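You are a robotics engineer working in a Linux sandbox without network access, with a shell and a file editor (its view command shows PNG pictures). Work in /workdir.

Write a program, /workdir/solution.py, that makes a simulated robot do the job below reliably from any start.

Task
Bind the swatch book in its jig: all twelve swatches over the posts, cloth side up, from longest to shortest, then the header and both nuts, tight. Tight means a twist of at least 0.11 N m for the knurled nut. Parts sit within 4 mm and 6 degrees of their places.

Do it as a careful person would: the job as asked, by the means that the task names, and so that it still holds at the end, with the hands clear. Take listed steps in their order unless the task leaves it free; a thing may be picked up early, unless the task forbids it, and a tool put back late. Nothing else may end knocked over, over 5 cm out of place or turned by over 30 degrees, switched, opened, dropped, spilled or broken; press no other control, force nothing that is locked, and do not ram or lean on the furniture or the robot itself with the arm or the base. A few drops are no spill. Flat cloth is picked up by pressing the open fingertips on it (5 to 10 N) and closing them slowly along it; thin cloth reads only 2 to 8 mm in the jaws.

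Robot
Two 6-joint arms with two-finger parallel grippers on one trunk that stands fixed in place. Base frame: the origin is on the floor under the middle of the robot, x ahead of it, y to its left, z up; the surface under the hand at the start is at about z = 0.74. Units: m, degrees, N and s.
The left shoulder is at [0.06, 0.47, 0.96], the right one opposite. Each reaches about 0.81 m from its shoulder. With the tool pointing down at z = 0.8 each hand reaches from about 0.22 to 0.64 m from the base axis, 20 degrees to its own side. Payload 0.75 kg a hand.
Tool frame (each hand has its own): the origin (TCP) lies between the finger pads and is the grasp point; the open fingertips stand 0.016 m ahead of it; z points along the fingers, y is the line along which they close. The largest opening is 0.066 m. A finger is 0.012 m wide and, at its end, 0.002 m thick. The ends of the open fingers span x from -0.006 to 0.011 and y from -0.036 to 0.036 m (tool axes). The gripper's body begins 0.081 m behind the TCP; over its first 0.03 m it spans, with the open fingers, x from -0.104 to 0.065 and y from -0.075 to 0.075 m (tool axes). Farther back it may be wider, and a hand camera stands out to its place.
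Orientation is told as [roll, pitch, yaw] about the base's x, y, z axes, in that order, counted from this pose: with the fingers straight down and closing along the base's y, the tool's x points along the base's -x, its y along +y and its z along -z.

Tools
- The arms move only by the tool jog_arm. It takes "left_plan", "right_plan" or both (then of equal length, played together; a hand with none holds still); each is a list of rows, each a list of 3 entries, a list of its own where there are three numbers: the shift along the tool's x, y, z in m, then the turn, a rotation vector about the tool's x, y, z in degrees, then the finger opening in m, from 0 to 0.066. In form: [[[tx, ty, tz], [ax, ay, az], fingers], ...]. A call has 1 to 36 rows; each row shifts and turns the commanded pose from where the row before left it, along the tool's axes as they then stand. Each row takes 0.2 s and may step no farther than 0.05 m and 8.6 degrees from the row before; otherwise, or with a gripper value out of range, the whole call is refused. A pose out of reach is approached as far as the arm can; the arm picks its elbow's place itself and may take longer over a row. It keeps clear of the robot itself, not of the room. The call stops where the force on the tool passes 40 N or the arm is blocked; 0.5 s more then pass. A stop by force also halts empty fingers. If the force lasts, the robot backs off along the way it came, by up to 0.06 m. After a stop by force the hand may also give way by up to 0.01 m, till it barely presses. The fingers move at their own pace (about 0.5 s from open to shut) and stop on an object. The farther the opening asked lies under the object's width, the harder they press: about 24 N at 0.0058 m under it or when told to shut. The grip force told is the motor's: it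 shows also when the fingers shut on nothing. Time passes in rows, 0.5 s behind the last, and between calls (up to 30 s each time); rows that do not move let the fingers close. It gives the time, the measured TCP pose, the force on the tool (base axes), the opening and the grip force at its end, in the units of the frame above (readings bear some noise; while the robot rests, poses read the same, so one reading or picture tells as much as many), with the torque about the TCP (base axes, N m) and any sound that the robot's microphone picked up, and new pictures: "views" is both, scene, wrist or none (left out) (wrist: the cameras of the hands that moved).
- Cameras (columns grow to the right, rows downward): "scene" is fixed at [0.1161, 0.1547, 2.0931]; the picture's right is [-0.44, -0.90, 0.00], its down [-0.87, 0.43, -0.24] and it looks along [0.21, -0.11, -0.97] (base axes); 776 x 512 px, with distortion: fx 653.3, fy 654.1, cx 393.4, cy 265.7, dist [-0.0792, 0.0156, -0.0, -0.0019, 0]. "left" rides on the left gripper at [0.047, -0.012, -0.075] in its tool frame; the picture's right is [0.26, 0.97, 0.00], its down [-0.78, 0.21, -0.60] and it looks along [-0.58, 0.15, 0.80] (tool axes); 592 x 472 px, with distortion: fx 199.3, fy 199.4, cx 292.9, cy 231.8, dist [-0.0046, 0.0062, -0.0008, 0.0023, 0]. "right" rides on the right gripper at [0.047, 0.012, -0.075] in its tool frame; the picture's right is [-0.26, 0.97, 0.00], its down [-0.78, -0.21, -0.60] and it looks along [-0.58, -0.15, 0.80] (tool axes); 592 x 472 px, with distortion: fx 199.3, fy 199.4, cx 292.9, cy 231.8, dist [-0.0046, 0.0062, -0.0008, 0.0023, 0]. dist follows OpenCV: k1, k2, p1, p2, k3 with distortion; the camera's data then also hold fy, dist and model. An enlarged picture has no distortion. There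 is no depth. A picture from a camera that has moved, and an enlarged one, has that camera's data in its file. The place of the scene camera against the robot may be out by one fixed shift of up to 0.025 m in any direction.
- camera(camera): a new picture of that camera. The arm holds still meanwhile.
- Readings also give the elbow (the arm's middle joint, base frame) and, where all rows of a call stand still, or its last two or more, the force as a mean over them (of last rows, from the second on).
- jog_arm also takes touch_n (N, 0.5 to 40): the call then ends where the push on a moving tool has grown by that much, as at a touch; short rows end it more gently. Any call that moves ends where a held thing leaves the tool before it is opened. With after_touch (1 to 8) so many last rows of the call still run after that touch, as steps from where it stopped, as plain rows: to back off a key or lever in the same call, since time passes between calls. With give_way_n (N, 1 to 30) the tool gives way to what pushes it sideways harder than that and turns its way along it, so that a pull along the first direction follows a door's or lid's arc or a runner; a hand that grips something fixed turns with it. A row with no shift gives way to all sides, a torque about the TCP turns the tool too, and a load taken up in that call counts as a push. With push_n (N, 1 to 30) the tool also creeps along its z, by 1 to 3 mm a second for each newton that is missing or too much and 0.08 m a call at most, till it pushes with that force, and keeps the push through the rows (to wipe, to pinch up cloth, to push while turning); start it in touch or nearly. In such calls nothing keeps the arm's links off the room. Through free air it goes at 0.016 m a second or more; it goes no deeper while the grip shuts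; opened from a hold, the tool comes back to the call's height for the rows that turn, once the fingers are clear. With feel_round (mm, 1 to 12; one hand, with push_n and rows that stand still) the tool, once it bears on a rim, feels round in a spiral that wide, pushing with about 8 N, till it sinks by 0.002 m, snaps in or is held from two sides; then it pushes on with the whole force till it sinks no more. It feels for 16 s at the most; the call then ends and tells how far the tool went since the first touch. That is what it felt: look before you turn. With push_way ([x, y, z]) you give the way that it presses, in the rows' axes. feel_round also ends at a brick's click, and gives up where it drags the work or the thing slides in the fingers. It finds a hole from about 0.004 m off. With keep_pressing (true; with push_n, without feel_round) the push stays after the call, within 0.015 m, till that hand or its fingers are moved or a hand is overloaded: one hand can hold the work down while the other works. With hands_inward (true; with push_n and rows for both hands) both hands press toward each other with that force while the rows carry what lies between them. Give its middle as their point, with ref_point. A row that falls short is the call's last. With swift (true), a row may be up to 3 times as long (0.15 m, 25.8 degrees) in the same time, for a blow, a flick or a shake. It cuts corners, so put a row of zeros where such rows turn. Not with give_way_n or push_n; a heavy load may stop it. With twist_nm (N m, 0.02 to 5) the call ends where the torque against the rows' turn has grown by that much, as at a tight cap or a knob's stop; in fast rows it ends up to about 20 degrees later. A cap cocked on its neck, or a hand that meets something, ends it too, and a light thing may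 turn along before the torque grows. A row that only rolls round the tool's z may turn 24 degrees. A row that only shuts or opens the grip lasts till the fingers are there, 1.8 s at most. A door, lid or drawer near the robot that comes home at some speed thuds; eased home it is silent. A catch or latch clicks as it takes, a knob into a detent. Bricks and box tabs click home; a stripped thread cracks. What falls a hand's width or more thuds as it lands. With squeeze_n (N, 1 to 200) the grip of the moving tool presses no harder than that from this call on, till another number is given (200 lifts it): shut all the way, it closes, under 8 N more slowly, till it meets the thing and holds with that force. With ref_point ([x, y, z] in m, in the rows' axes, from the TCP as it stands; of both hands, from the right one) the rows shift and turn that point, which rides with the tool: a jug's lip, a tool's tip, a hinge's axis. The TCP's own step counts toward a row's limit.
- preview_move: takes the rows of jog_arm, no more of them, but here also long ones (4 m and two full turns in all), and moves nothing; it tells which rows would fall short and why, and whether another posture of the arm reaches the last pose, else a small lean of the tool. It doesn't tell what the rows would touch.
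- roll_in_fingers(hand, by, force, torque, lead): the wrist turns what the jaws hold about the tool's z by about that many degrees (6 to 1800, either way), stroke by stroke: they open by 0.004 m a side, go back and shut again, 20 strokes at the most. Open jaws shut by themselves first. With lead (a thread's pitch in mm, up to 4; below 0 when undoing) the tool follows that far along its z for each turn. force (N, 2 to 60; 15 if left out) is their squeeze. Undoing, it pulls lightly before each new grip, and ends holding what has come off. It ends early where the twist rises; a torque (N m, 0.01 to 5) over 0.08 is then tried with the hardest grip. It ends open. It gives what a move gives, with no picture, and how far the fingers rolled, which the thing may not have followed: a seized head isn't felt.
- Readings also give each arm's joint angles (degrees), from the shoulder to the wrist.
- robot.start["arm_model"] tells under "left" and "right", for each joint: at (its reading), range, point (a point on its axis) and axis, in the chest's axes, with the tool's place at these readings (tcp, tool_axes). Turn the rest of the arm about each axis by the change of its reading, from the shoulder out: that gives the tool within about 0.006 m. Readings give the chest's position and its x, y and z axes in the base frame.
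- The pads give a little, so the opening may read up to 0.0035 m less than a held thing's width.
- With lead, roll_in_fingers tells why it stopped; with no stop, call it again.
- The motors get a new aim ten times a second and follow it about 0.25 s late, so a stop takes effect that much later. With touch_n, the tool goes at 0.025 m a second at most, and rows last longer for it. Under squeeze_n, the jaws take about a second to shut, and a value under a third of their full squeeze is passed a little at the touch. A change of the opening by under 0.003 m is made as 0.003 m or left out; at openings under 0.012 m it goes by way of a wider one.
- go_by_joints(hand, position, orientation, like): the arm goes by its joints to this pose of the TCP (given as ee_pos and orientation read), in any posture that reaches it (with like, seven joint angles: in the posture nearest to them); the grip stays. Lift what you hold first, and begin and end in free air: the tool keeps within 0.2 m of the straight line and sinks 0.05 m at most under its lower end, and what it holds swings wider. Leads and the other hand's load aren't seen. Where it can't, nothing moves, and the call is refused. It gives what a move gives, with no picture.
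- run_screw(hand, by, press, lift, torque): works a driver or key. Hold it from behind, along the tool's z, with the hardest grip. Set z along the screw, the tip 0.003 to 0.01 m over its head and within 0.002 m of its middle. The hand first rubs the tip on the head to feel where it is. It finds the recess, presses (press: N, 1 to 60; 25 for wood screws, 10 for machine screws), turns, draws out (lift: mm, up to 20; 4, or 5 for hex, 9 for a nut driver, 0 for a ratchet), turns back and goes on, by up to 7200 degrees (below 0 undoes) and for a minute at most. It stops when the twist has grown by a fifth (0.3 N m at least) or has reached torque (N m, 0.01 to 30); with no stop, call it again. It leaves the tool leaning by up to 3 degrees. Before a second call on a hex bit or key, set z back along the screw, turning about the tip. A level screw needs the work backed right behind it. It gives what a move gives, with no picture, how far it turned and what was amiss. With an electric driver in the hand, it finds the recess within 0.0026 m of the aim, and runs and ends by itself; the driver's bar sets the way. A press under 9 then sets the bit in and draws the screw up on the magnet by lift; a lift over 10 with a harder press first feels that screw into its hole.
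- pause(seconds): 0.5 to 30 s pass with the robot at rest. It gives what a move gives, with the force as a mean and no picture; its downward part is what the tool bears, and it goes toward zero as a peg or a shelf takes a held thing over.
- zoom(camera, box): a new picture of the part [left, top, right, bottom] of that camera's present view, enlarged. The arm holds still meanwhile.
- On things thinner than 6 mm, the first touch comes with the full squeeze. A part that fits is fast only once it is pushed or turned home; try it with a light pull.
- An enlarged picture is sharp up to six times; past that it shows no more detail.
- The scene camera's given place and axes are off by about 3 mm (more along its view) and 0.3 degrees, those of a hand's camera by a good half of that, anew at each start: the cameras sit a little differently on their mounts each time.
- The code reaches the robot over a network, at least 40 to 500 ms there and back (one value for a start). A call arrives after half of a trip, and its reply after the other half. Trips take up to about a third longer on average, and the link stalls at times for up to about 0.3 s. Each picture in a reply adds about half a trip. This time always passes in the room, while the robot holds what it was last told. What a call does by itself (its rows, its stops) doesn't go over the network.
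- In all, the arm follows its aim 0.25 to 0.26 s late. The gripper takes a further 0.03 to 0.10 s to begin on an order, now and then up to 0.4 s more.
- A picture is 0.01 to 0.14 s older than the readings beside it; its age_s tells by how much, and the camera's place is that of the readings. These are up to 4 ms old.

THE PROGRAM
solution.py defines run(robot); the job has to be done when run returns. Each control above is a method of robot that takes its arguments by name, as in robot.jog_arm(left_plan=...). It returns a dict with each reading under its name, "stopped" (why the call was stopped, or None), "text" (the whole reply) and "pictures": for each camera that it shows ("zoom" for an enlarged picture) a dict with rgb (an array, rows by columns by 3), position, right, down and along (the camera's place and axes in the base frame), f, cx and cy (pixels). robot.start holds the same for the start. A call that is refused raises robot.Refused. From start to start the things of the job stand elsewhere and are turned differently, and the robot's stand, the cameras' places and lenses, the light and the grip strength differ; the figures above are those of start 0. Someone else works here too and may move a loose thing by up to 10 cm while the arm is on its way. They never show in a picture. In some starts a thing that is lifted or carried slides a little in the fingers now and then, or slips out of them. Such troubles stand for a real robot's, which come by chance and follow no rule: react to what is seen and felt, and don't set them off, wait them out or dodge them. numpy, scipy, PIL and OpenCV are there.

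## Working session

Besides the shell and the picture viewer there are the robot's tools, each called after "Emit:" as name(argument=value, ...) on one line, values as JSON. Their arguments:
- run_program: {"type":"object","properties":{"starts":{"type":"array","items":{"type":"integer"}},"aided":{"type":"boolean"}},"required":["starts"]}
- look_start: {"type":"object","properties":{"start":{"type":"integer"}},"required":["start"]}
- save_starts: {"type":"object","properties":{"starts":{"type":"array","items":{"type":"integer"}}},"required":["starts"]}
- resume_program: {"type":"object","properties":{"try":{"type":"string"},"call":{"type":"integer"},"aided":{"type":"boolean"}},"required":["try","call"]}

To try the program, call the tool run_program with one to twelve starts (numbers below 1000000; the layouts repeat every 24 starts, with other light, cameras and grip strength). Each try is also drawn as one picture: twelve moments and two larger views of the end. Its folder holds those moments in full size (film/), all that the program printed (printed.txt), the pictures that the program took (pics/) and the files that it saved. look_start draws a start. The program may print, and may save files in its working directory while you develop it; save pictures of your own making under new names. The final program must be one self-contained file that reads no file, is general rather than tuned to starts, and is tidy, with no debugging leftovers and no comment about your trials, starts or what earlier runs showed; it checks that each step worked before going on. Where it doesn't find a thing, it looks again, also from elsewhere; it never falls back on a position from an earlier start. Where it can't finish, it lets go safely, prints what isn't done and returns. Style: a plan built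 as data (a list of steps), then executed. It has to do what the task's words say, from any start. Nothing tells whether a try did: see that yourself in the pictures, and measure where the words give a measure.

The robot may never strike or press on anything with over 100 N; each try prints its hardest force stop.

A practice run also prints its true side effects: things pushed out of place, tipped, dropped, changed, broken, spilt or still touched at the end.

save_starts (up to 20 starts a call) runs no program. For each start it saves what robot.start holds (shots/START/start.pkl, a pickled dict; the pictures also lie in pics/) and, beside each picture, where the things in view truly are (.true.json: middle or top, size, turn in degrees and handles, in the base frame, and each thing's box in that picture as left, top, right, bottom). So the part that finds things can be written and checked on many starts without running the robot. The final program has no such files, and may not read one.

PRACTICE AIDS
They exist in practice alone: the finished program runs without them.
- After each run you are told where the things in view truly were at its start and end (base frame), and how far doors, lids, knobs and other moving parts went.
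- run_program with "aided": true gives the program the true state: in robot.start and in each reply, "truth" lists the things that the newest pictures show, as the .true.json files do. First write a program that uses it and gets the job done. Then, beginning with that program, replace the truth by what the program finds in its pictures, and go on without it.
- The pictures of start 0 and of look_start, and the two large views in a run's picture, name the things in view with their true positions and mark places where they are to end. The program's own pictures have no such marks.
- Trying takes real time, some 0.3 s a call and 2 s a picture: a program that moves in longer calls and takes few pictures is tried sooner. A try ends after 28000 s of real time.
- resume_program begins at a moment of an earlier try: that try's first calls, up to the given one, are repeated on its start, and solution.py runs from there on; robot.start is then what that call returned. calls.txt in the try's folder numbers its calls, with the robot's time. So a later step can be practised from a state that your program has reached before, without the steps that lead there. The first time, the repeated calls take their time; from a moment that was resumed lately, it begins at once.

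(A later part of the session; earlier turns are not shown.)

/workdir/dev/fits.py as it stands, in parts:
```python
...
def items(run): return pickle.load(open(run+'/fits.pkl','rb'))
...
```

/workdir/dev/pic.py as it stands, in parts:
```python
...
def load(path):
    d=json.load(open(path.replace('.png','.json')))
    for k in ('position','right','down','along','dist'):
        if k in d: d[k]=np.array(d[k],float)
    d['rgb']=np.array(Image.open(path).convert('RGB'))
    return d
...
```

```bash
cd /workdir; cat src/f_calibrate.py src/g_route.py
```

```text
# ---------------------------------------------------------------- where a hand truly is

TRAVEL = 0.875                # height of the fingertips on the way from place to place


def park_pose(arm):
    return shift(0.02, arm.side * 0.22, 0.92) @ pointing(0, -arm.side * 90 * DEG)


def raised(T, z):
    return shift(z=max(z - T[2, 3], 0)) @ T


def within_reach(arm, T):
    """The pose, leaned forward as far as the shoulder's lower stop demands."""
    for lean in np.arange(0, 8, 0.5) * DEG:
        leaned = T @ frame(turn((0, -lean, 0)))
        if arm.slopes(leaned)[0] > arm.lowest_slope() + 0.2 * DEG:
            return leaned
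    raise Trouble("a pose is out of reach")


def travel(arm, T):
    """Up, across and down."""
    arm.move(arm.pulled_in(raised(arm.pose, TRAVEL)), arm.pulled_in(raised(T, TRAVEL)), T)


def fit_fingers(arm, view):
    """The place of the camera on the hand, from the fingers in its picture, and how sure that is."""
    covered, view.covered = view.covered, np.zeros_like(view.covered)
    edges = finger_edges(arm.width)
    fit = fit_pose(view, lambda pose: [(edges, darkness, 0.0)], view.T @ inv(arm.mount), MOUNT_DOUBT, 0.003,
                   view.T @ inv(arm.told_mount))
    view.covered = covered
    return gap(view.T @ inv(arm.told_mount), fit.T), fit.support[0]


def match_heads(view, swatches, slack):
    """Pairs the heads in a picture with known swatches, allowing for one common shift."""
    x, y = view.T[:2, 3] + 0.1 * view.T[:2, 2]
    heads = find_heads(view, RIBS + SWATCH_THICK, span(x, 0.25), span(y, 0.25))
    if not heads:
        return []
    offsets = np.array([[T[:2, 3] - part.T[:2, 3] for part in swatches] for T in heads])
    shifts = [d for d in offsets.reshape(-1, 2) if np.linalg.norm(d) < slack] + [np.zeros(2)]
    common = max(shifts, key=lambda d: np.exp(-((offsets - d) ** 2).sum(2) / 0.02 ** 2).sum() - np.linalg.norm(d) / 0.1)
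    pairs = []
    for i, j in np.argwhere(np.linalg.norm(offsets - common, axis=2) < 0.025):
        T = heads[i] @ level(0, 0, 0, 0 if heads[i][:3, 0] @ swatches[j].T[:3, 0] > 0 else np.pi)
        fit = fit_part(view, swatches[j], T, [0.02, 0.02, 0.02, slack, slack, 0.1], 0.002)
        if convincing(fit):
            pairs.append((swatches[j], fit.T))
    return pairs


def calibrate(arm, table):
    """Learns the arm's errors from pictures of the swatches, taken with the hand in several postures."""
    swatches = [part for part in table.swatches if part.T is not None and not part.placed]
    own = sorted(swatches, key=lambda part: -arm.side * part.T[1, 3])[:6]
    board, posts = np.mean([part.T[:2, 3] for part in own], axis=0), table.posts[:2, 3]
    holes = np.array([(0, -HOLE_Y, 0), (0, HOLE_Y, 0)])
    sightings, mounts = [], []

    def misses(scaled):
        rows = [scaled]
        for q, told, known, rays in sightings:
            local = apply(inv(arm.hand(q, scaled * CALIBRATION_DOUBT) @ told @ arm.mount), known)
            rows.append((local - rays * np.linalg.norm(local, axis=1)[:, None]).ravel() / 0.001)
        return np.concatenate(rows)

    for place, z, lean, yaw in [(board - (0.03, 0), 0.92, 0, 0), (board, 0.88, 0, -50), (board + (0.06, 0), 0.88, 30, 0),
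                                (board - (0.1, 0), 0.88, -10, 25), (board - (0.08, 0.1 * arm.side), 0.88, 25, -80),
                                (posts - (0.16, 0), 0.88, 0, 60), (posts - (0.05, 0), 0.88, 30, 0),
                                (posts, 0.88, 20, -50), (posts - (0.06, 0), 0.88, 10, 10)]:
        arm.move(arm.pulled_in(shift(*place, z) @ pointing(lean * DEG, arm.side * yaw * DEG), 0.01))
        view = arm.look()
        mounts.append(fit_fingers(arm, view))
        best = sorted(mounts, key=lambda m: -m[1])[:max(len(mounts) * 2 // 3, 1)]
        arm.mount = inv(nudge(inv(arm.told_mount), np.median([m[0] for m in best], axis=0)))
        pairs = match_heads(view, swatches, 0.025 if len(sightings) > 1 else 0.06)
        if len(pairs) >= 2:
            sightings.append((arm.q, inv(arm.hand(arm.q)) @ view.hand, np.vstack([apply(part.T, holes) for part, _ in pairs]),
                              unit(np.vstack([apply(inv(view.T) @ T, holes) for _, T in pairs]))))
            result = least_squares(misses, arm.errors / CALIBRATION_DOUBT, loss="soft_l1", f_scale=2)
            arm.errors = result.x * CALIBRATION_DOUBT
        note("cal", arm.name, len(pairs), "fingers %.2f" % mounts[-1][1], mm(mounts[-1][0][:3]),
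             "before", mm(np.mean([gap(p.T, T)[:3] for p, T in pairs], axis=0)) if pairs else None, "rms %.2f" % np.std(result.fun[23:]) if sightings else "")
    note("errors", np.round(arm.errors[:6] / DEG, 2), mm(arm.errors[6:9]), np.round(arm.errors[9:12] / DEG, 2), mm(arm.errors[12:15]), np.round(arm.errors[15:] / DEG, 2))
    if len(sightings) < 4 or np.median(abs(result.fun[len(CALIBRATION_DOUBT):])) > 1.5:
        raise Trouble("the %s hand could not be located" % arm.name)


# ---------------------------------------------------------------- which hand takes a part, and how

RELAY_COST = 2.5
CLEARANCES = [(0.008, 0.0), (0.005, 1.0), (0.003, 3.0), (0.0015, 6.0)]      # around the hand, and what each costs
NUT_OPENING = 0.030
HAND_BODY = [((-0.022, -0.075, -0.117), (0.017, 0.075, -0.090)),            # rail
             ((-0.037, -0.040, -0.117), (0.028, 0.040, -0.100)),
             ((-0.110, -0.022, -0.153), (-0.037, 0.022, -0.105)),           # unused camera
             ((-0.032, -0.032, -0.210), (0.032, 0.032, -0.125))]            # wrist


@dataclass
class Leg:
    """One carry: the arm, its hand's pose in the part's frame, and where the part is set down if not on the posts."""
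    arm: Arm
    hold: np.ndarray          # while the part is carried
    cost: float
    grasp: np.ndarray = None  # as the fingers close: a nut may be taken from any side, and off their middle
    opening: float = OPEN
    stop: np.ndarray = None


def box_points(low, high):
    """Points on the faces of a box, too close together for a post to pass between them."""
    grid = np.stack(np.meshgrid(*[np.linspace(a, b, int((b - a) / 0.008) + 2) for a, b in zip(low, high)]), -1).reshape(-1, 3)
    return grid[(grid[:, 0] == low[0]) | (grid[:, 0] == high[0]) | (grid[:, 2] == high[2])]


def body_points(arm):
    y = arm.told_mount[1, 3]
    return np.vstack([box_points(*box) for box in HAND_BODY + [((0.03, y - 0.014, -0.115), (0.062, y + 0.014, -0.086))]])


def finger_points(opening):
    depth = np.r_[0:0.03:0.003, 0.03:0.09:0.006]
    flare = np.minimum(depth, 0.06)
    return np.vstack([np.c_[x * (TIP_HALF + 0.36 * flare), side * (opening / 2 + y + slope * flare), -depth] for side in (-1, 1)
                      for x, y, slope in ((-1, 0, 0.11), (1, 0, 0.11), (-0.7, 0.0025, 0.42), (0, 0.0025, 0.42), (0.7, 0.0025, 0.42))])


def widened(heights, radius):
    return cv2.dilate(heights, cv2.getStructuringElement(cv2.MORPH_ELLIPSE, (2 * round(radius / CELL) + 1,) * 2))


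class Room:
    """The heights around a part, and how closely a hand has to pass them."""

    def __init__(self, arms, table, part, in_its_turn=False):
        self.heights = table.heights(part, in_its_turn)
        self.wider = [widened(self.heights, clearance) for clearance, _ in CLEARANCES]
        self.bodies = {arm: body_points(arm) for arm in arms}

    def crowding(self, arm, T, opening=None):
        """What the nearness of things costs at one or many poses; without an opening, the fingers are left out."""
        body, fingers = self.bodies[arm], finger_points(opening) if opening else np.zeros((0, 3))
        points = np.vstack([body, fingers]) @ np.swapaxes(T[..., :3, :3], -1, -2) + T[..., None, :3, 3]
        at, cost = cells(points), np.full(T.shape[:-2], np.inf)
        for (clearance, price), heights in zip(CLEARANCES[::-1], self.wider[::-1]):
            least = np.r_[np.full(len(body), 0.001 + 0.6 * clearance), np.full(len(fingers), -0.0025)]
            cost = np.where(np.all(points[..., 2] > heights[at] + least, axis=-1), price, cost)
        return cost


def strain(arm, T, rise=0.012):
    """What it costs to work with the hand at one or many poses and that much higher; infinite beyond its reach."""
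    span, (slope, bend) = arm.outstretch(T), arm.slopes(T)
    stretch = np.maximum(np.linalg.norm(span, axis=-1), np.linalg.norm(span + rise * UP, axis=-1))
    spare = slope - arm.lowest_slope()
    cost = sum(np.maximum(excess, 0) ** 2 for excess in ((stretch - 0.55) / 0.04, (4 * DEG - spare) / (2 * DEG), 2 - bend / (12 * DEG)))
    return np.where((stretch > STRETCH - 0.002) | (spare < 0.7 * DEG) | (bend < 12 * DEG), np.inf, cost)


def about_upright(angles):
    return np.array([level(0, 0, 0, angle) for angle in angles])


def holds_of(part):
    """Ways to hold a part, with their costs: flat ones across their width, the fingertips level with their underside."""
    if part.kind == "nut":
        return [(shift(z=-0.008 + 0.003 * lean) @ pointing(lean) @ shift(z=0.0015), (lean / (25 * DEG) - 1) ** 2)
                for lean in np.arange(6, 58, 3) * DEG]
    balance = -part.middle()[0]
    return [(shift(-behind, 0, TIP_HALF * abs(np.sin(lean)) - part.thick) @ pointing(lean), (lean / (32 * DEG)) ** 2 + 20 * abs(behind - balance))
            for behind in (balance, balance - 0.02, balance + 0.02) if 0.008 < behind < part.length - HEAD - 0.008
            for lean in np.arange(-30, 51, 5) * DEG]


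def first_legs(arms, room, part):
    """For each hand and hold, the best way to take the part from where it lies."""
    swings = np.arange(-90, 91, 6) * DEG if part.kind == "nut" else np.zeros(1)
    legs = []
    for arm in arms:
        sides = about_upright(swings + (arm.azimuth(part.T) - heading(part.T) if part.kind == "nut" else 0))
        for hold, cost in holds_of(part):
            best = Leg(arm, hold, np.inf)
            for aside in (0, 0.01, -0.01, 0.02, -0.02) if part.kind == "nut" else (0,):
                opening = min(NUT_OPENING + 2 * abs(aside), OPEN) if part.kind == "nut" else OPEN
                grasps = sides @ hold @ shift(y=aside)
                costs = cost + strain(arm, part.T @ grasps) + 70 * abs(aside) + (swings / (60 * DEG)) ** 2
                hopeful = costs < best.cost
                costs[hopeful] += room.crowding(arm, part.T @ grasps[hopeful], opening)
                k = np.argmin(costs)
                if costs[k] < best.cost and arm.posture(part.T @ grasps[k]) is not None:
                    best = Leg(arm, hold, costs[k], grasps[k], opening)
            legs.append(best)
    return legs


def stroke_of(arm, seat, hold):
    """How far to either side of the line from its shoulder a hand can swing round a nut on its post."""
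    swings = np.arange(0, 61, 2) * DEG
    poses = shift(*seat[:3, 3] + 0.008 * UP) @ about_upright(arm.azimuth(seat) + swings) @ hold
    possible = (strain(arm, poses, 0.02) < np.inf) & (arm.slopes(poses)[1] > 28 * DEG)
    return swings[np.cumprod(possible) > 0].max(initial=0)


def final_legs(arms, table, room, part):
    """For each hand and hold, what it costs to bring the part down over the posts."""
    seat, legs = table.seat(part), []
    for arm in arms:
        for hold, cost in holds_of(part):
            if part.kind == "nut":
                stroke = stroke_of(arm, seat, hold)
                cost += 4 * (1 - stroke / (60 * DEG)) if stroke > 25 * DEG and tilt(hold @ pointing(0)) < 40 * DEG else np.inf
            else:
                low = shift(z=0.004) @ seat @ hold
                cost += strain(arm, low, POST_TOP + part.thick + 0.008 - seat[2, 3]) + 2 * room.crowding(arm, low)
                cost = cost if cost < np.inf and tilt(hold @ pointing(0)) < 42 * DEG and arm.posture(low) is not None else np.inf
            legs.append(Leg(arm, hold, cost))
    return legs


def free_stops(table, room, part, margin):
    """Places where a part can be set down: on bare table, or on the ribs that another swatch has left."""
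    low, high = part.corners().min(0), part.corners().max(0)
    outline = np.array([(x, y, 0) for x in np.linspace(low[0], high[0], int(part.length / 0.008) + 2) for y in np.linspace(low[1], high[1], 7)])
    core = outline * 2.5 if part.kind == "nut" else part.middle() + 0.55 * (outline - part.middle())
    crowded = widened(room.heights, margin)
    middles = np.mgrid[0.2:0.72:0.008, -0.42:0.56:0.02, 0:1:1j].reshape(3, -1).T
    for yaw in np.arange(-180, 180, 30 if part.kind == "nut" else 15) * DEG:
        T = level(0, 0, TABLE + part.thick, yaw) @ shift(*-part.middle())
        free = middles[np.all(crowded[cells(middles[:, None] + apply(T, outline))] < TABLE + 0.001, axis=1)]
        for middle in free[np.all(table.top[cells(free[:, None] + apply(T, core))], axis=1)]:
            yield shift(*middle) @ T
    for middle in table.slots if part.kind == "swatch" else []:
        for yaw in np.array([0, -15, 15, 180, 165, 195]) * DEG:
            T = middle @ level(0, 0, 0, yaw) @ shift(*-part.middle())
            if np.all(crowded[cells(apply(T, outline))] < RIBS + 0.0015):
                yield T


def best_relay(part, stops, firsts, seconds, rooms, limit):
    """The first leg to the stop that suits one of the firsts and one of the seconds best, if that costs under limit."""
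    stops, opening = np.array(stops).reshape(-1, 4, 4), NUT_OPENING if part.kind == "nut" else OPEN
    firsts, seconds = ([leg for leg in legs if leg.cost < np.inf] for legs in (firsts, seconds))
    if not (firsts and seconds and len(stops)):
        return None
    facing = {arm: stops @ about_upright(arm.azimuth(stops) - heading(stops)) if part.kind == "nut" else stops
              for arm in {leg.arm for leg in seconds}}
    put = np.array([leg.cost + strain(leg.arm, stops @ leg.hold) for leg in firsts])
    take = np.array([leg.cost + strain(leg.arm, facing[leg.arm] @ leg.hold) for leg in seconds])

    def cheapest(legs, costs, room, place, limit):
        best = None
        for i in np.argsort(costs):
            if costs[i] >= limit:
                break
            T = place(legs[i].arm) @ legs[i].hold
            cost = costs[i] + room.crowding(legs[i].arm, T, opening)
            if cost < limit and legs[i].arm.posture(T) is not None:
                best, limit = legs[i], cost
        return best, limit
    relay, bounds = None, put.min(0) + take.min(0)
    for k in np.argsort(bounds)[:1500]:
        if bounds[k] >= limit - 0.1:
            break
        first, cost = cheapest(firsts, put[:, k], rooms[0], lambda arm: stops[k], limit - take[:, k].min())
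        second, more = cheapest(seconds, take[:, k], rooms[1], lambda arm: facing[arm][k], limit - cost) if first else (None, 0)
        if second:
            relay, limit = replace(first, cost=cost + more, stop=stops[k]), cost + more
            relay.then = second
    return relay


def route(arms, table, part):
    """The first leg of the best way to the posts: straight there, or to a stop from which a hand gets there."""
    room = Room(arms, table, part)
    firsts, finals = first_legs(arms, room, part), final_legs(arms, table, room, part)
    direct = min((replace(first, cost=first.cost + final.cost) for first, final in zip(firsts, finals)), key=lambda leg: leg.cost)
    least = RELAY_COST + min(leg.cost for leg in firsts) + min(leg.cost for leg in finals)
    relay = least < direct.cost and best_relay(part, list(free_stops(table, room, part, 0.02 if part.kind == "nut" else 0.006)),
                                               firsts, finals, (room, room), direct.cost - RELAY_COST)
    if not relay and direct.cost == np.inf:
        raise Trouble("no hand can bring %s to the posts" % part.name)
    return relay or direct


def way_out(arms, table, part):
    """A leg that takes a part aside now because the growing stack would shut it in; None if there is no need."""
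    if np.linalg.norm(part.T[:2, 3] - table.posts[:2, 3]) > 0.2:
        return None
    rooms = Room(arms, table, part), Room(arms, table, part, in_its_turn=True)
    now, later = (first_legs(arms, room, part) for room in rooms)
    if min(leg.cost for leg in later) <= min(leg.cost for leg in now) + 1.5:
        return None
    stops = [T for T in free_stops(table, rooms[0], part, 0.025) if abs(T[1, 3] - table.posts[1, 3]) > 0.17 and T[0, 3] > 0.4]
    return best_relay(part, stops, now, [Leg(arm, hold, cost) for arm in arms for hold, cost in holds_of(part)], rooms, np.inf)
```

```bash
cd /workdir; cat src/h_carry.py src/i_nuts.py dev/t_nut3.py dev/dbg.py dev/build.sh dev/t_pick.py
```

```text
# ---------------------------------------------------------------- taking a part and setting it down

HOVER = 0.028                 # above a grasp, from where the part is looked at
SQUEEZE = 0.008               # how far under a part's width the fingers are told to go


def head_corners(part, grow):
    corners = part.corners(grow)
    return np.maximum(corners, (-0.05, -1, -1))


def width_in(part, hold):
    return part.length if part.kind == "nut" or abs(hold[1, 1]) < 0.5 else WIDTH


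def refit(arm, part):
    """The pose of a lying part as the hand's camera shows it; None if it is not about where it was."""
    view = arm.look(head_corners(part, 0.012), part.T)
    fit = locate(view, part, part.T, [0.006, 0.006, 0.003, 1 * DEG, 1 * DEG, 1e-4 if part.kind == "nut" else 4 * DEG], 0.012)
    note("  refit", part.name, dshow(gap(part.T, fit.T)), fit.seen.round(2), fit.support.round(2))
    return fit.T if convincing(fit) else None


def inspect(arm, view=None):
    """Measures anew how the held part sits in the fingers."""
    part = arm.held
    if abs(arm.width - width_in(part, arm.load)) > 0.004:
        raise Trouble("%s is not in the fingers" % part.name)
    view = view or arm.look(head_corners(part, 0.012), arm.pose @ arm.load)
    closing = abs(arm.load[1, :3])
    doubt = np.r_[0.004 - 0.002 * closing, (3 + 3 * closing[:2]) * DEG, 1e-4 if part.kind == "nut" else 2 * DEG]
    for pitch in np.array([0, 8, -8, 16, -16, 26, -26]) * DEG:
        start = view.hand @ frame(turn((0, pitch, 0))) @ arm.load
        fit = locate(view, part, start, doubt, 0.01)
        note("  inspect", dshow(gap(view.hand @ arm.load, fit.T)), fit.seen.round(2), fit.support.round(2), "at", show(fit.T))
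        if convincing(fit, 0.45) and fit.support[:2].sum() > 1.3:
            arm.load = inv(view.hand) @ fit.T
            return fit.T
    raise Trouble("%s is not to be seen in the fingers" % part.name)


def take(table, part, leg):
    """Picks a part up by its sides."""
    arm, nut = leg.arm, part.kind == "nut"
    arm.opening = leg.opening
    travel(arm, arm.pulled_in(shift(z=HOVER + 0.015 * nut) @ part.T @ leg.grasp))
    for rise in (0.014, 0) if nut else (0.009, -0.0025):
        seen = refit(arm, part)
        if seen is None:
            raise Trouble("%s is not where it was" % part.name)
        part.T = levelled(seen)
        goal = within_reach(arm, shift(z=rise) @ part.T @ leg.grasp)
        arm.move(goal, step=0.008, free=rise > 0)
        note("  down", dshow(gap(goal, arm.pose)), mm(arm.miss(goal)))
    arm.grip(width_in(part, leg.hold) - SQUEEZE)
    note("  grip", mm(arm.width), arm.reply[arm.name + "_finger_force"], mm(arm.miss(goal)))
    arm.held, arm.load = part, inv(nudge(leg.hold, gap(part.T @ leg.grasp, arm.pose) * (1, 0, 1, 0, 1, 0)))
    if part.kind == "swatch" and part.T[2, 3] - part.thick > RIBS - 0.004:
        table.slots.append(part.T @ shift(*part.middle()))
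    arm.move(arm.pulled_in(shift(z=0.03) @ arm.pose), step=0.01)
    inspect(arm)


def let_go(arm):
    arm.grip(NUT_OPENING if arm.held.kind == "nut" else OPEN)
    arm.held = None


def set_down(arm, table, stop):
    """Lays the held part on the table or the ribs."""
    part = arm.held
    travel(arm, arm.pulled_in(shift(z=0.015) @ stop @ inv(arm.load)))
    inspect(arm)
    arm.move(shift(z=0.005) @ stop @ inv(arm.load), step=0.008)
    arm.move(shift(z=-0.001) @ stop @ inv(arm.load), step=0.008, free=False)
    let_go(arm)
    part.T = stop
    arm.move(arm.pulled_in(shift(z=HOVER) @ arm.pose), step=0.01)
    seen = refit(arm, part)
    if seen is None:
        raise Trouble("%s does not lie where it was set down" % part.name)
    part.T = seen


# ---------------------------------------------------------------- over the posts

def both_posts(grow):
    return np.vstack([post_corners(y, grow) for y in (-HOLE_Y, HOLE_Y)])


def sight_posts(arm, table, posts):
    """Brings the held part up behind the posts and measures both in one picture."""
    part = arm.held
    rise = max(table.seat(part)[2, 3] + 0.009 - POST_TOP, -0.010)
    eye = apply(inv(arm.load), arm.mount[:3, 3])
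    behind = posts @ shift(-HEAD - max((rise + 0.018) * (HEAD - eye[0]) / eye[2], 0.015), 0, rise)
    travel(arm, arm.pulled_in(behind @ shift(-0.012) @ inv(arm.load)))
    arm.move(behind @ inv(arm.load), step=0.008)
    shown = np.vstack([apply(posts, np.maximum(both_posts(0.008), (-1, -1, -0.025))), apply(arm.pose @ arm.load, head_corners(part, 0.003))])
    view = arm.look(shown)
    view.cover(part.corners(0.0005), inspect(arm, view))
    found = fit_posts(view, posts)
    note("  posts", None if found is None else mm(found[:3, 3] - table.posts[:3, 3]))
    if found is None:
        raise Trouble("the posts are not to be seen")
    return found


def holding(arm, T):
    """The hand's pose for a pose of the held part; at the end of its reach, the part's tail may hang a little."""
    for pitch in np.arange(7) * DEG:
        hand = T @ frame(turn((0, -pitch, 0))) @ inv(arm.load)
        if np.linalg.norm(arm.outstretch(hand)) < STRETCH + 0.004:
            return hand
    raise Trouble("%s sits too far askew in the fingers" % arm.held.name)


def lower(arm, posts, depth):
    """Takes the held part's underside this far below the tips, stirring where it catches; tells if it got there."""
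    part, holes = arm.held, arm.load[:3, 3]
    goal = holding(arm, shift(z=part.thick - depth) @ posts)
    for stir in (0, 0.0013, 0.002, 0.0028):
        arm.creep(goal, holes, free=False, stir=stir)
        note("   lowered", mm(arm.miss(goal, holes)))
        seen = inspect(arm)
        reached = posts[2, 3] - apply(seen, [(0, y, -part.thick) for y in (-HOLE_Y, HOLE_Y)])[:, 2].max()
        note("  DEPTH", part.name, arm.name, mm(stir), mm(depth), mm(reached), mm(seen[:2, 3] - posts[:2, 3]))
        if reached > depth - 0.004:
            return True
    return False


def thread(arm, table):
    """Brings the held flat part down over the posts and leaves it on the stack."""
    part, posts = arm.held, table.posts
    last = max(POST_TOP - table.seat(part)[2, 3] + part.thick - 0.005, THREAD_LENGTH + 0.007)
    stages = np.r_[0.008, np.linspace(THREAD_LENGTH + 0.007, last, int(np.ceil((last - THREAD_LENGTH - 0.007) / 0.014)) + 1)]
    for attempt in range(4):
        posts = sight_posts(arm, table, posts)
        above = holding(arm, shift(z=part.thick + 0.008) @ posts)
        arm.move(arm.pulled_in(raised(arm.pose, above[2, 3])), above, step=0.008)
        arm.settle(shift(z=-0.004) @ above, arm.load[:3, 3], across=0.0013, height=0.003, tries=2)
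        if all(lower(arm, posts, depth) for depth in stages):
            break
        arm.move(holding(arm, shift(z=part.thick + 0.010) @ posts), step=0.006, free=False)
    else:
        raise Trouble("%s did not go over the posts" % part.name)
    let_go(arm)
    part.T = shift(z=table.seat(part)[2, 3] - POST_TOP) @ posts
    arm.move(arm.pulled_in(shift(z=0.02) @ arm.pose), step=0.01)
    seen = refit(arm, part)
    part.placed = True
# ---------------------------------------------------------------- the nuts

FOOT = np.array([0, 0, -NUT_HEIGHT])
LEAD_IN = 0.003               # how far a centred nut drops over its post before the thread takes


def sight_header(arm, table, nut, T):
    """One picture of the header and of a nut at about this pose; gives the view and the header's pose in it."""
    header = table.header
    view = arm.look(np.vstack([apply(header.T, header.corners(0.002)[::2]), apply(T, nut.corners(0.005))]))
    bare = view.covered.copy()
    view.cover(nut.corners(0.001), T)
    for other in table.nuts:
        if other.placed:
            view.cover(other.corners(0.002), other.T)
    fit = locate(view, header, header.T, [0.004, 0.004, 0.003, 0.5 * DEG, 0.5 * DEG, 3 * DEG], 0.008)
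    note("  header", dshow(gap(header.T, fit.T)), fit.seen.round(2), fit.support.round(2))
    view.covered = bare
    if fit.support[1] < 0.6 or fit.seen[1] < 0.4:
        raise Trouble("the header is not to be seen")
    return view, fit.T


def swing_round(arm, place, hold, start, end, **options):
    """Swings the hand about the upright through a place, from one azimuth to another."""
    count = int(abs(end - start) / (7.5 * DEG)) + 1
    arm.move(*[level(*place, azimuth) @ hold for azimuth in np.linspace(start, end, count + 1)[1:]], **options)


def start_nut(arm, table):
    """Sets the held nut on its post and turns it into the thread."""
    nut, seat = arm.held, table.seat(arm.held)
    stroke = min(stroke_of(arm, seat, inv(arm.load)), 45 * DEG)
    first, last = arm.azimuth(seat) + stroke, arm.azimuth(seat) - stroke
    tip = apply(table.header.T, (0, nut.post, TIP_ABOVE_HEADER))

    def over(rise):
        return level(*tip - FOOT + rise * UP, first) @ inv(arm.load)
    eye = apply(inv(arm.load), arm.mount[:3, 3])
    clear = 0.003 + 0.012 * (eye[2] + NUT_HEIGHT) / -eye[0]
    for attempt in range(4):
        travel(arm, arm.pulled_in(over(clear + 0.004)))
        arm.move(over(clear), step=0.004)
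        view, header = sight_header(arm, table, nut, arm.pose @ arm.load)
        view.cover(nut.corners(), inspect(arm, view))
        tip, foot = fit_tip(view, header, nut.post)[:3, 3], apply(arm.load, FOOT)
        arm.settle(over(0.002), foot, across=0.001, height=0.003, tries=3)
        for stir in (0, 0.0013, 0.002, 0.003):
            arm.creep(over(-LEAD_IN - 0.003), foot, free=False, stir=stir)
            sunk = tip - apply(inspect(arm), FOOT)
            note("  SUNK", mm(stir), mm(sunk), "hand", mm(tip - apply(arm.pose, foot)))
            if sunk[2] > 0.7 * LEAD_IN:
                break
        if sunk[2] > 0.7 * LEAD_IN and np.hypot(*sunk[:2]) < 0.004:
            break
    else:
        raise Trouble("%s did not go onto its post" % nut.name)
    nut.T = arm.pose @ arm.load
    swing_round(arm, nut.T[:3, 3] - 0.003 * UP, inv(arm.load), first, last, free=False)
    let_go(arm)
def true_of(robot, name, near=None):
    L=[t for t in (robot.truth or []) if t['name'].startswith(name)]
    if near is not None: L=sorted(L,key=lambda t:np.hypot(t['centre'][0]-near[0]-.011,t['centre'][1]-near[1]-.005))
    return (L[0]['centre'],L[0]['yaw'],L[0]['tilt']) if L else None
def ft(arm):
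    r=arm.reply; t=np.array(r[arm.name+'_ft_torque'])
    return round(float(t@arm.tcp[:3,2]),3)
def run(robot):
    robot = Spy(robot)
    arms, table = thaw(robot, BLOB)
    try:
        nut=table.nuts[0]; arm=arms[0]
        arm.move(shift(.50,.20,.86)@pointing(30*DEG,-70*DEG)); arm.move(shift(.545,.115,.785)@pointing(45*DEG,-75*DEG))
        v=arm.look(np.array([(.02,.06,-.095),(.045,.0,-.07),(.02,.0,-.095),(.045,.06,-.07)]),table.posts); V.append((STATE['pics'],v.T))
        v=arm.look(); V.append((STATE['pics'],v.T))
        for k in range(2):
            leg=route(arms,table,nut)
            try: take(table,nut,leg); break
            except Trouble as e:
                note(e); travel(arm,park_pose(arm)); keep=table.fixed; table.survey(); table.fixed=keep; table.nuts.sort(key=lambda n:-n.T[1,3]); nut=table.nuts[0]; nut.post=.02
        start_nut(arm,table)
        seat=table.seat(nut); hold=leg.hold; s=stroke_of(arm,seat,hold); a=arm.azimuth(seat); note('stroke',s/DEG)
        tight=0; now=a-45*DEG
        for k in range(30):
            swing_round(arm,nut.T[:3,3],hold,now,a+s)
            view,H=sight_header(arm,table,nut,nut.T); f=locate(view,nut,nut.T,[.003,.003,.002,DEG,DEG,1e-4],.005); nut.T=level(*f.T[:3,3])
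            note('BACK',k,'gap',mm(apply(inv(H)@nut.T,FOOT)),f.support.round(2),true_of(robot,'knurled',arm.pose[:2,3]))
            arm.settle(level(*nut.T[:3,3],a+s)@hold,across=.0015,tries=2); arm.grip(.008); now=a-s
            tw=[.1,.15,.2,.25,.3,.4,.5][tight]
            try:
                swing_round(arm,nut.T[:3,3]-.0005*UP,hold,a+s,a-s,free=False,twist_nm=tw); note('  free',tw,ft(arm),mm(arm.miss(level(*nut.T[:3,3],a-s)@hold))); arm.grip(NUT_OPENING)
                if tight>2: break
            except Trouble as e:
                now=heading(arm.pose); note('  STOP',tw,'after %.0f'%((a+s-now)/DEG),ft(arm),e); arm.grip(NUT_OPENING); tight+=k>13
                arm.move(arm.pulled_in(shift(z=.03)@arm.pose)); arm.swing_to(arm.pose); arm.move(level(*nut.T[:3,3],now)@hold,step=.008)
                if tight>6: break
        arm.look()
    except Exception:
        traceback.print_exc(limit=-3)
    finally:
        dump(V=V)
V = []
# ---- development only
import pickle, traceback
np.set_printoptions(precision=4, suppress=True, linewidth=200)
LOG = []; STATE = {'n': 0, 't': 0, 'pics': 0}; FITS = []
NOTES = []
class Spy:
    def __init__(s, robot):
        s._r = robot; s.start = robot.start; s.Refused = robot.Refused; s.truth = robot.start.get('truth')
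    def __getattr__(s, name):
        def call(**k):
            r = getattr(s._r, name)(**k); STATE['n'] += 1; STATE['t'] = r.get('time', STATE['t'])
            LOG.append((STATE['n'], name, k, {a: (b if a != 'pictures' else {c: {x: y for x, y in p.items() if x != 'rgb'} for c, p in b.items()}) for a, b in r.items()}))
            STATE['pics'] += len(r.get('pictures') or {})
            if r.get('truth'): s.truth = r['truth']
            if 'heard' in r.get('text', '') or 'sound' in r.get('text', ''): note('SOUND', [l for l in r['text'].split('\n') if 'heard' in l or 'sound' in l])
            return r
        return call
def note(*a):
    NOTES.append('%d t%.0f ' % (STATE['n'], STATE['t']) + ' '.join(str(x) for x in a))
def dump(**more):
    pickle.dump(LOG, open('log.pkl', 'wb')); open('notes.txt', 'w').write('\n'.join(NOTES) + '\n')
    pickle.dump(FITS, open('fits.pkl', 'wb'))
    if more: pickle.dump(more, open('more.pkl', 'wb'))
def mm(v): return np.round(np.array(v) * 1000, 1)
def show(T): return '%s yaw %.1f tilt %s' % (mm(T[:3, 3]), heading(T) / DEG, np.round(T[:2, 2] / DEG, 1))
def dshow(d): return '%s %s' % (mm(d[:3]), np.round(np.array(d[3:]) / DEG, 1))
def freeze(arms, table):
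    import zlib
    A = [{k: v for k, v in a.__dict__.items() if k not in ('robot', 'reply', 'lens', 'held')} for a in arms]
    B = {k: v for k, v in table.__dict__.items() if k not in ('robot', 'swatches', 'header', 'nuts', 'parts')}
    L = [{k: v for k, v in a.lens.__dict__.items() if k not in ('img',)} for a in arms]
    held = [table.parts.index(a.held) if a.held else None for a in arms]
    open('state_%d.bin' % STATE['n'], 'wb').write(zlib.compress(pickle.dumps((A, B, L, held, [(p.T, p.placed) for p in table.parts]))))
def thaw(robot, blob):
    import zlib, base64
    A, B, L, held, P = pickle.loads(zlib.decompress(base64.b64decode(blob)))
    table = Table(robot); table.__dict__.update(B); arms = []
    for p, (T, placed) in zip(table.parts, P): p.T, p.placed = T, placed
    for a, l, h in zip(A, L, held):
        arm = Arm.__new__(Arm); arm.__dict__.update(a); arm.robot = robot
        arm.lens = View.__new__(View); arm.lens.__dict__.update(l); arm.held = None if h is None else table.parts[h]; arms.append(arm)
    return arms, table

def _record(name):
    import zlib
    inner = globals()[name]
    def wrapped(view, part, *a, **k):
        item = dict(n=STATE['n'], pic=STATE['pics'], name=name, T=view.T.copy(), covered=zlib.compress(view.covered.tobytes()), hand=getattr(view, 'hand', None),
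                    part=(part.kind, part.name, part.length, part.thick) if isinstance(part, Part) else part, a=a, k=k)
        r = inner(view, part, *a, **k); item['result'] = r.T if isinstance(r, Fit) else r; FITS.append(item)
        return r
    globals()[name] = wrapped
for _n in ('locate', 'fit_posts'):
    if _n in globals(): _record(_n)
#!/bin/bash
# usage: build.sh [test file] [state file] -> solution.py
cd /workdir; cat src/*.py > solution.py
if [ -n "$1" ]; then cat dev/dbg.py "$1" >> solution.py; fi
if [ -n "$2" ]; then echo "BLOB = '$(base64 -w0 $2)'" >> solution.py; fi
cat src/*.py dev/dbg.py > dev/sol.py
python3 -m py_compile solution.py
def run(robot):
    robot = Spy(robot)
    arms = [Arm(robot, n) for n in ('left', 'right')]; table = Table(robot)
    try:
        for a in arms: a.swing_to(park_pose(a))
        table.survey()
        for a in arms:
            calibrate(a, table); travel(a, park_pose(a))
        last = None
        for part in (table.swatches + [table.header])[:COUNT]:
            while not part.placed:
                leg = route(arms, table, part)
                note('== PART', part.name, leg.arm.name, 'lean', round(np.arctan2(leg.grasp[0, 2], -leg.grasp[2, 2]) / DEG), mm(leg.grasp[0, 3]), 'stop' if leg.stop is not None else '')
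                if last not in (None, leg.arm): travel(last, park_pose(last))
                last = leg.arm
                take(leg.arm, table, part, leg.grasp)
                if leg.stop is None: thread(leg.arm, table)
                else: set_down(leg.arm, table, leg.stop)
        travel(last, park_pose(last)); freeze(arms, table)
    except Exception:
        traceback.print_exc(limit=-3)
    finally:
        dump()
COUNT = 13
```

View /workdir/runs/025_start0/film.png

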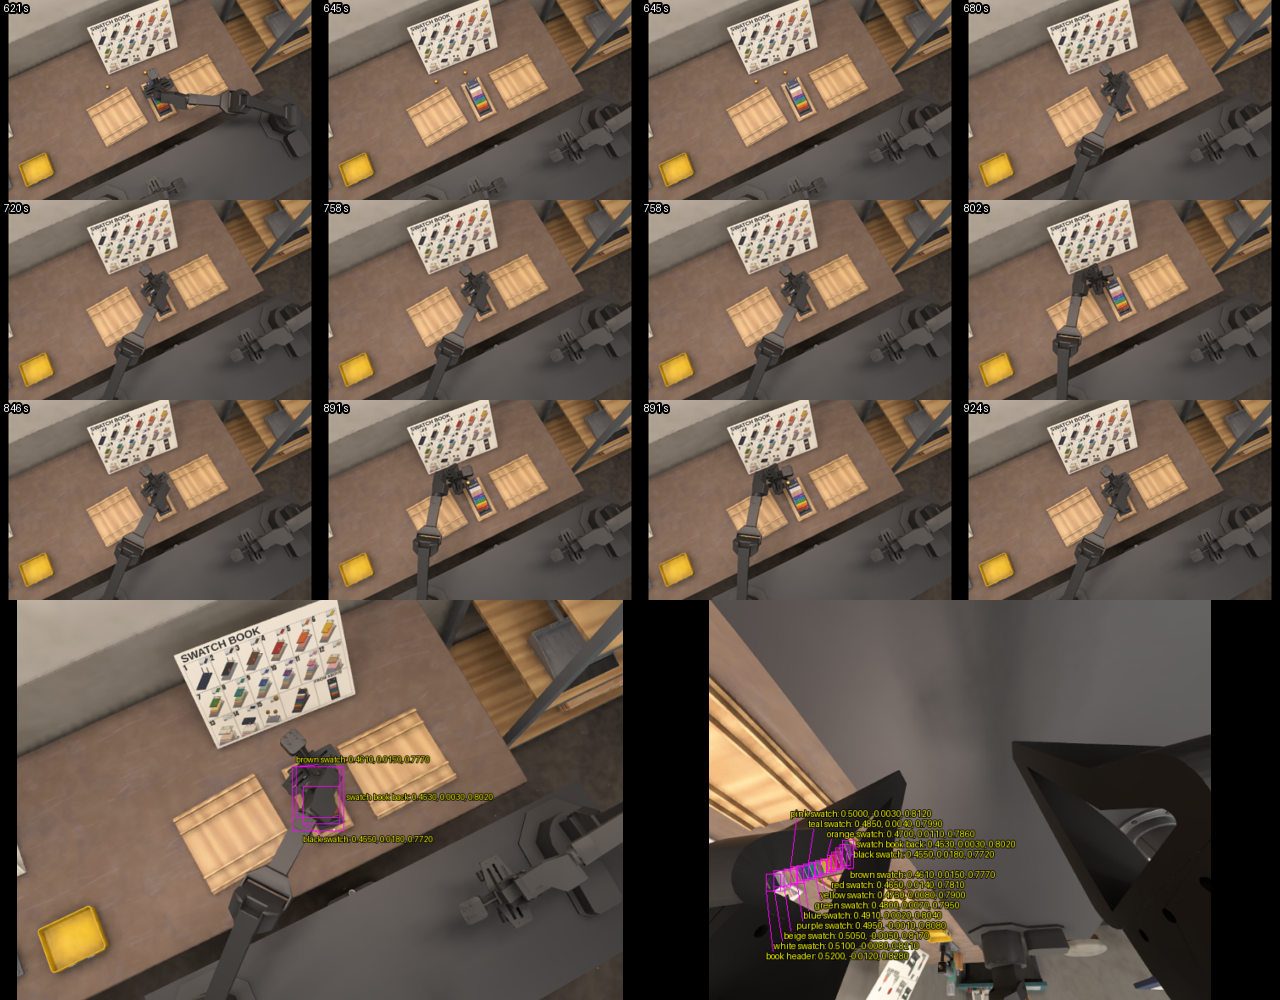

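```bash
cd /workdir; tail -22 runs/025_start0/notes.txt; tail -22 runs/025_start0/calls.txt; ls runs/025_start0/pics | head -5;  ls runs/025_start0/pics | tail -8; cat dev/mont.py; python3 - <<'E'
import pickle,numpy as np
L=pickle.load(open('runs/025_start0/log.pkl','rb'))
for n,name,k,r in L[-16:]:
    print(n,name,{a:(b if 'plan' not in a else len(b)) for a,b in k.items()}, r.get('left_ee_pos'),r.get('left_orientation'),r.get('left_force'),r.get('left_ft_torque'),r.get('left_gripper_width'),r.get('left_finger_force'),r.get('stopped'))
E
```

```text
106 t859   header [-0.5 -0.7 -0.9] [-0.1 -0.2 -0.2] [0.5  0.83] [0.75 0.93]
106 t859 BACK 14 gap [ 0.3 20.1  1.4] [0.92 0.64] ([0.529, 0.041, 0.833], 3.0, 0)
106 t859    settle 0 [ 0.3 -0.1  0.6] 0.0
108 t865   free 0.1 0.04 [ 0.3 -0.2  0.8]
111 t871   header [-0.2 -1.1 -1. ] [-0.2 -0.2 -0.3] [0.5  0.86] [0.67 0.96]
111 t871 BACK 15 gap [ 0.5 20.4  0.9] [1.   0.71] ([0.529, 0.04, 0.833], -116.0, 0)
111 t871    settle 0 [0.5 1.2 1.5] 0.1
113 t878   free 0.1 0.059 [-0.1 -0.9  1.4]
116 t884   header [-0.2 -0.7 -0.8] [-0.1 -0.2 -0.3] [0.5  0.85] [0.67 0.91]
116 t884 BACK 16 gap [-0.  19.9  0.8] [0.92 0.79] ([0.529, 0.04, 0.833], 123.0, 0)
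116 t884    settle 0 [ 1.1 -0.7 -0.1] 0.0
118 t890   free 0.1 0.04 [ 0.2 -0.4 -0.2]
121 t896   header [-0.  -0.7 -1.1] [-0.2 -0.1  0. ] [0.5  0.83] [0.75 0.93]
121 t896 BACK 17 gap [ 1.  20.5  0. ] [1.   0.89] ([0.529, 0.041, 0.832], 4.0, 0)
121 t896    settle 0 [-1.  -1.   0.3] 0.0
123 t901   STOP 0.1 after 48 -0.046 the arm was stopped: stopped in row 8 (left hand): the torque grew by the amount asked; the commanded pose is now the measured one
129 t909   header [-0.9 -0.5 -0.7] [-0.2 -0.2  0.5] [0.5 0.8] [0.92 0.83]
129 t909 BACK 18 gap [-0.1 19.8  0.7] [0.96 0.86] ([0.528, 0.041, 0.832], -31.0, 0)
129 t909    settle 0 [ 0.5  1.4 -3.2] 0.0
130 t910    settle 1 [ 0.2 -0.5 -1.2] 0.0
132 t918   free 0.15 -0.045 [ 2.2  4.5 -2.3]
135 t924   header [-3.2  2.4 -3.1] [0.1 0.1 0.8] [0.54 0.88] [0.08 0.07]
509 879.5 s jog_arm
510 883.8 s jog_arm
511 884.0 s zoom
512 885.4 s jog_arm
513 890.2 s jog_arm
514 891.4 s jog_arm
515 895.7 s jog_arm
516 896.0 s zoom
517 897.4 s jog_arm
518 901.4 s jog_arm
519 902.4 s jog_arm
520 903.6 s jog_arm
521 904.6 s go_by_joints
522 906.6 s jog_arm
523 908.9 s jog_arm
524 909.1 s zoom
525 910.3 s jog_arm
526 911.5 s jog_arm
527 918.2 s jog_arm
528 919.4 s jog_arm
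529 923.7 s jog_arm
530 924.0 s zoom
444_zoom.json
444_zoom.png
445_left.json
445_left.png
447_zoom.json
562_zoom.json
562_zoom.png
568_zoom.json
568_zoom.png
576_zoom.json
576_zoom.png
582_zoom.json
582_zoom.png
import sys
from PIL import Image, ImageDraw
def mont(fs, out, cols=2, scale=1.0):
    ims=[Image.open(f).convert('RGB') for f in fs]
    ims=[i.resize((int(i.width*scale),int(i.height*scale)),Image.LANCZOS) for i in ims]
    w=max(i.width for i in ims); h=max(i.height for i in ims)
    W=Image.new('RGB',(w*cols,h*((len(ims)+cols-1)//cols)))
    for j,i in enumerate(ims):
        ImageDraw.Draw(i).text((3,3),fs[j].split('/')[-1],fill=(255,255,0))
        W.paste(i,((j%cols)*w,(j//cols)*h))
    W.save(out)
if __name__=='__main__':
    mont(sys.argv[3:], '/tmp/m.png', int(sys.argv[1]), float(sys.argv[2]))
120 jog_arm {'left_plan': 17} [0.5216, 0.0373, 0.8477] [1.3, -33.3, 13.8] [-11.1, 15.5, 0.6] [-0.17, 0.0, -0.12] 0.0296 0.0 None
121 zoom {'camera': 'left', 'box': [174, 52, 385, 221]} None None None None None None None
122 jog_arm {'left_plan': 1} [0.5218, 0.0369, 0.8488] [1.3, -33.2, 14.0] [-11.5, 16.0, 0.9] [-0.13, -0.21, -0.14] 0.0161 20.4 None
123 jog_arm {'left_plan': 17, 'twist_nm': 0.1} [0.5237, 0.0415, 0.849] [1.7, -33.4, -33.9] [-2.8, 4.3, 1.0] [-0.28, -0.01, -0.1] 0.0158 19.6 stopped in row 8 (left hand): the torque grew by the amount asked; the commanded pose is now the measured one
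124 jog_arm {'left_plan': 1} [0.5236, 0.0416, 0.849] [1.7, -33.3, -33.7] [-3.3, 3.9, -0.7] [-0.13, -0.12, -0.07] 0.0296 0.1 None
125 jog_arm {'left_plan': 2} [0.5252, 0.0392, 0.8917] [1.3, -34.5, -33.4] [0.0, 0.4, -5.1] [-0.15, -0.17, -0.05] 0.0296 0.1 None
126 go_by_joints {'hand': 'left', 'position': [0.5270441310309807, 0.03732402791429679, 0.9050651667843694], 'orientation': [0.8803608567410348, -36.001531687463796, -33.132106487661254], 'like': [45.30236870423283, 40.18512743467105, 0.0, 68.22593522594728, -12.848151768980095, 38.64481574521214, 19.949398781083104]} [0.5257, 0.0388, 0.8923] [1.3, -34.6, -33.4] [4.2, -4.5, 1.3] [0.14, 0.19, 0.11] 0.0296 0.0 None
127 jog_arm {'left_plan': 6} [0.525, 0.0406, 0.8534] [1.4, -33.9, -33.4] [3.1, -2.2, 2.3] [0.11, 0.17, 0.08] 0.0296 0.0 None
128 jog_arm {'left_plan': 7} [0.5211, 0.0392, 0.8453] [1.7, -32.7, 13.7] [-10.4, 14.0, 0.7] [-0.19, 0.02, -0.07] 0.0296 0.2 None
129 zoom {'camera': 'left', 'box': [169, 55, 379, 223]} None None None None None None None
130 jog_arm {'left_plan': 1} [0.5206, 0.0373, 0.8472] [1.6, -33.3, 13.8] [6.4, -8.5, 0.3] [0.0, 0.1, 0.05] 0.0296 0.1 None
131 jog_arm {'left_plan': 1} [0.5204, 0.0373, 0.8472] [1.6, -33.4, 13.9] [4.7, -6.5, 0.3] [-0.08, 0.0, -0.05] 0.016 21.0 None
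132 jog_arm {'left_plan': 17, 'twist_nm': 0.15} [0.5295, 0.049, 0.8462] [1.9, -32.6, -106.2] [-16.6, 10.8, 0.2] [-0.03, -0.18, 0.17] 0.0154 18.9 None
133 jog_arm {'left_plan': 1} [0.5292, 0.0485, 0.8461] [2.0, -32.6, -106.4] [-1.5, 1.2, 2.2] [0.17, 0.16, -0.15] 0.0302 0.1 None
134 jog_arm {'left_plan': 17} [0.5174, 0.0353, 0.8512] [1.5, -33.1, 13.2] [-12.3, 15.2, 3.4] [-0.2, 0.03, -0.14] 0.0298 0.0 None
135 zoom {'camera': 'left', 'box': [185, 65, 376, 218]} None None None None None None None
```

```bash
cd /workdir; P=runs/025_start0/pics; python3 dev/mont.py 3 0.8 $P/444_zoom.png $P/445_left.png $P/562_zoom.png $P/568_zoom.png $P/576_zoom.png $P/582_zoom.png; cat runs/025_start0/printed.txt | tail -40
```

```text
Traceback (most recent call last):
  File "solution.py", line 1653, in run
    view,H=sight_header(arm,table,nut,nut.T); f=locate(view,nut,nut.T,[.003,.003,.002,DEG,DEG,1e-4],.005); nut.T=level(*f.T[:3,3])
           ~~~~~~~~~~~~^^^^^^^^^^^^^^^^^^^^^
  File "solution.py", line 1533, in sight_header
    raise Trouble("the header is not to be seen")
<run_path>.Trouble: the header is not to be seen
```

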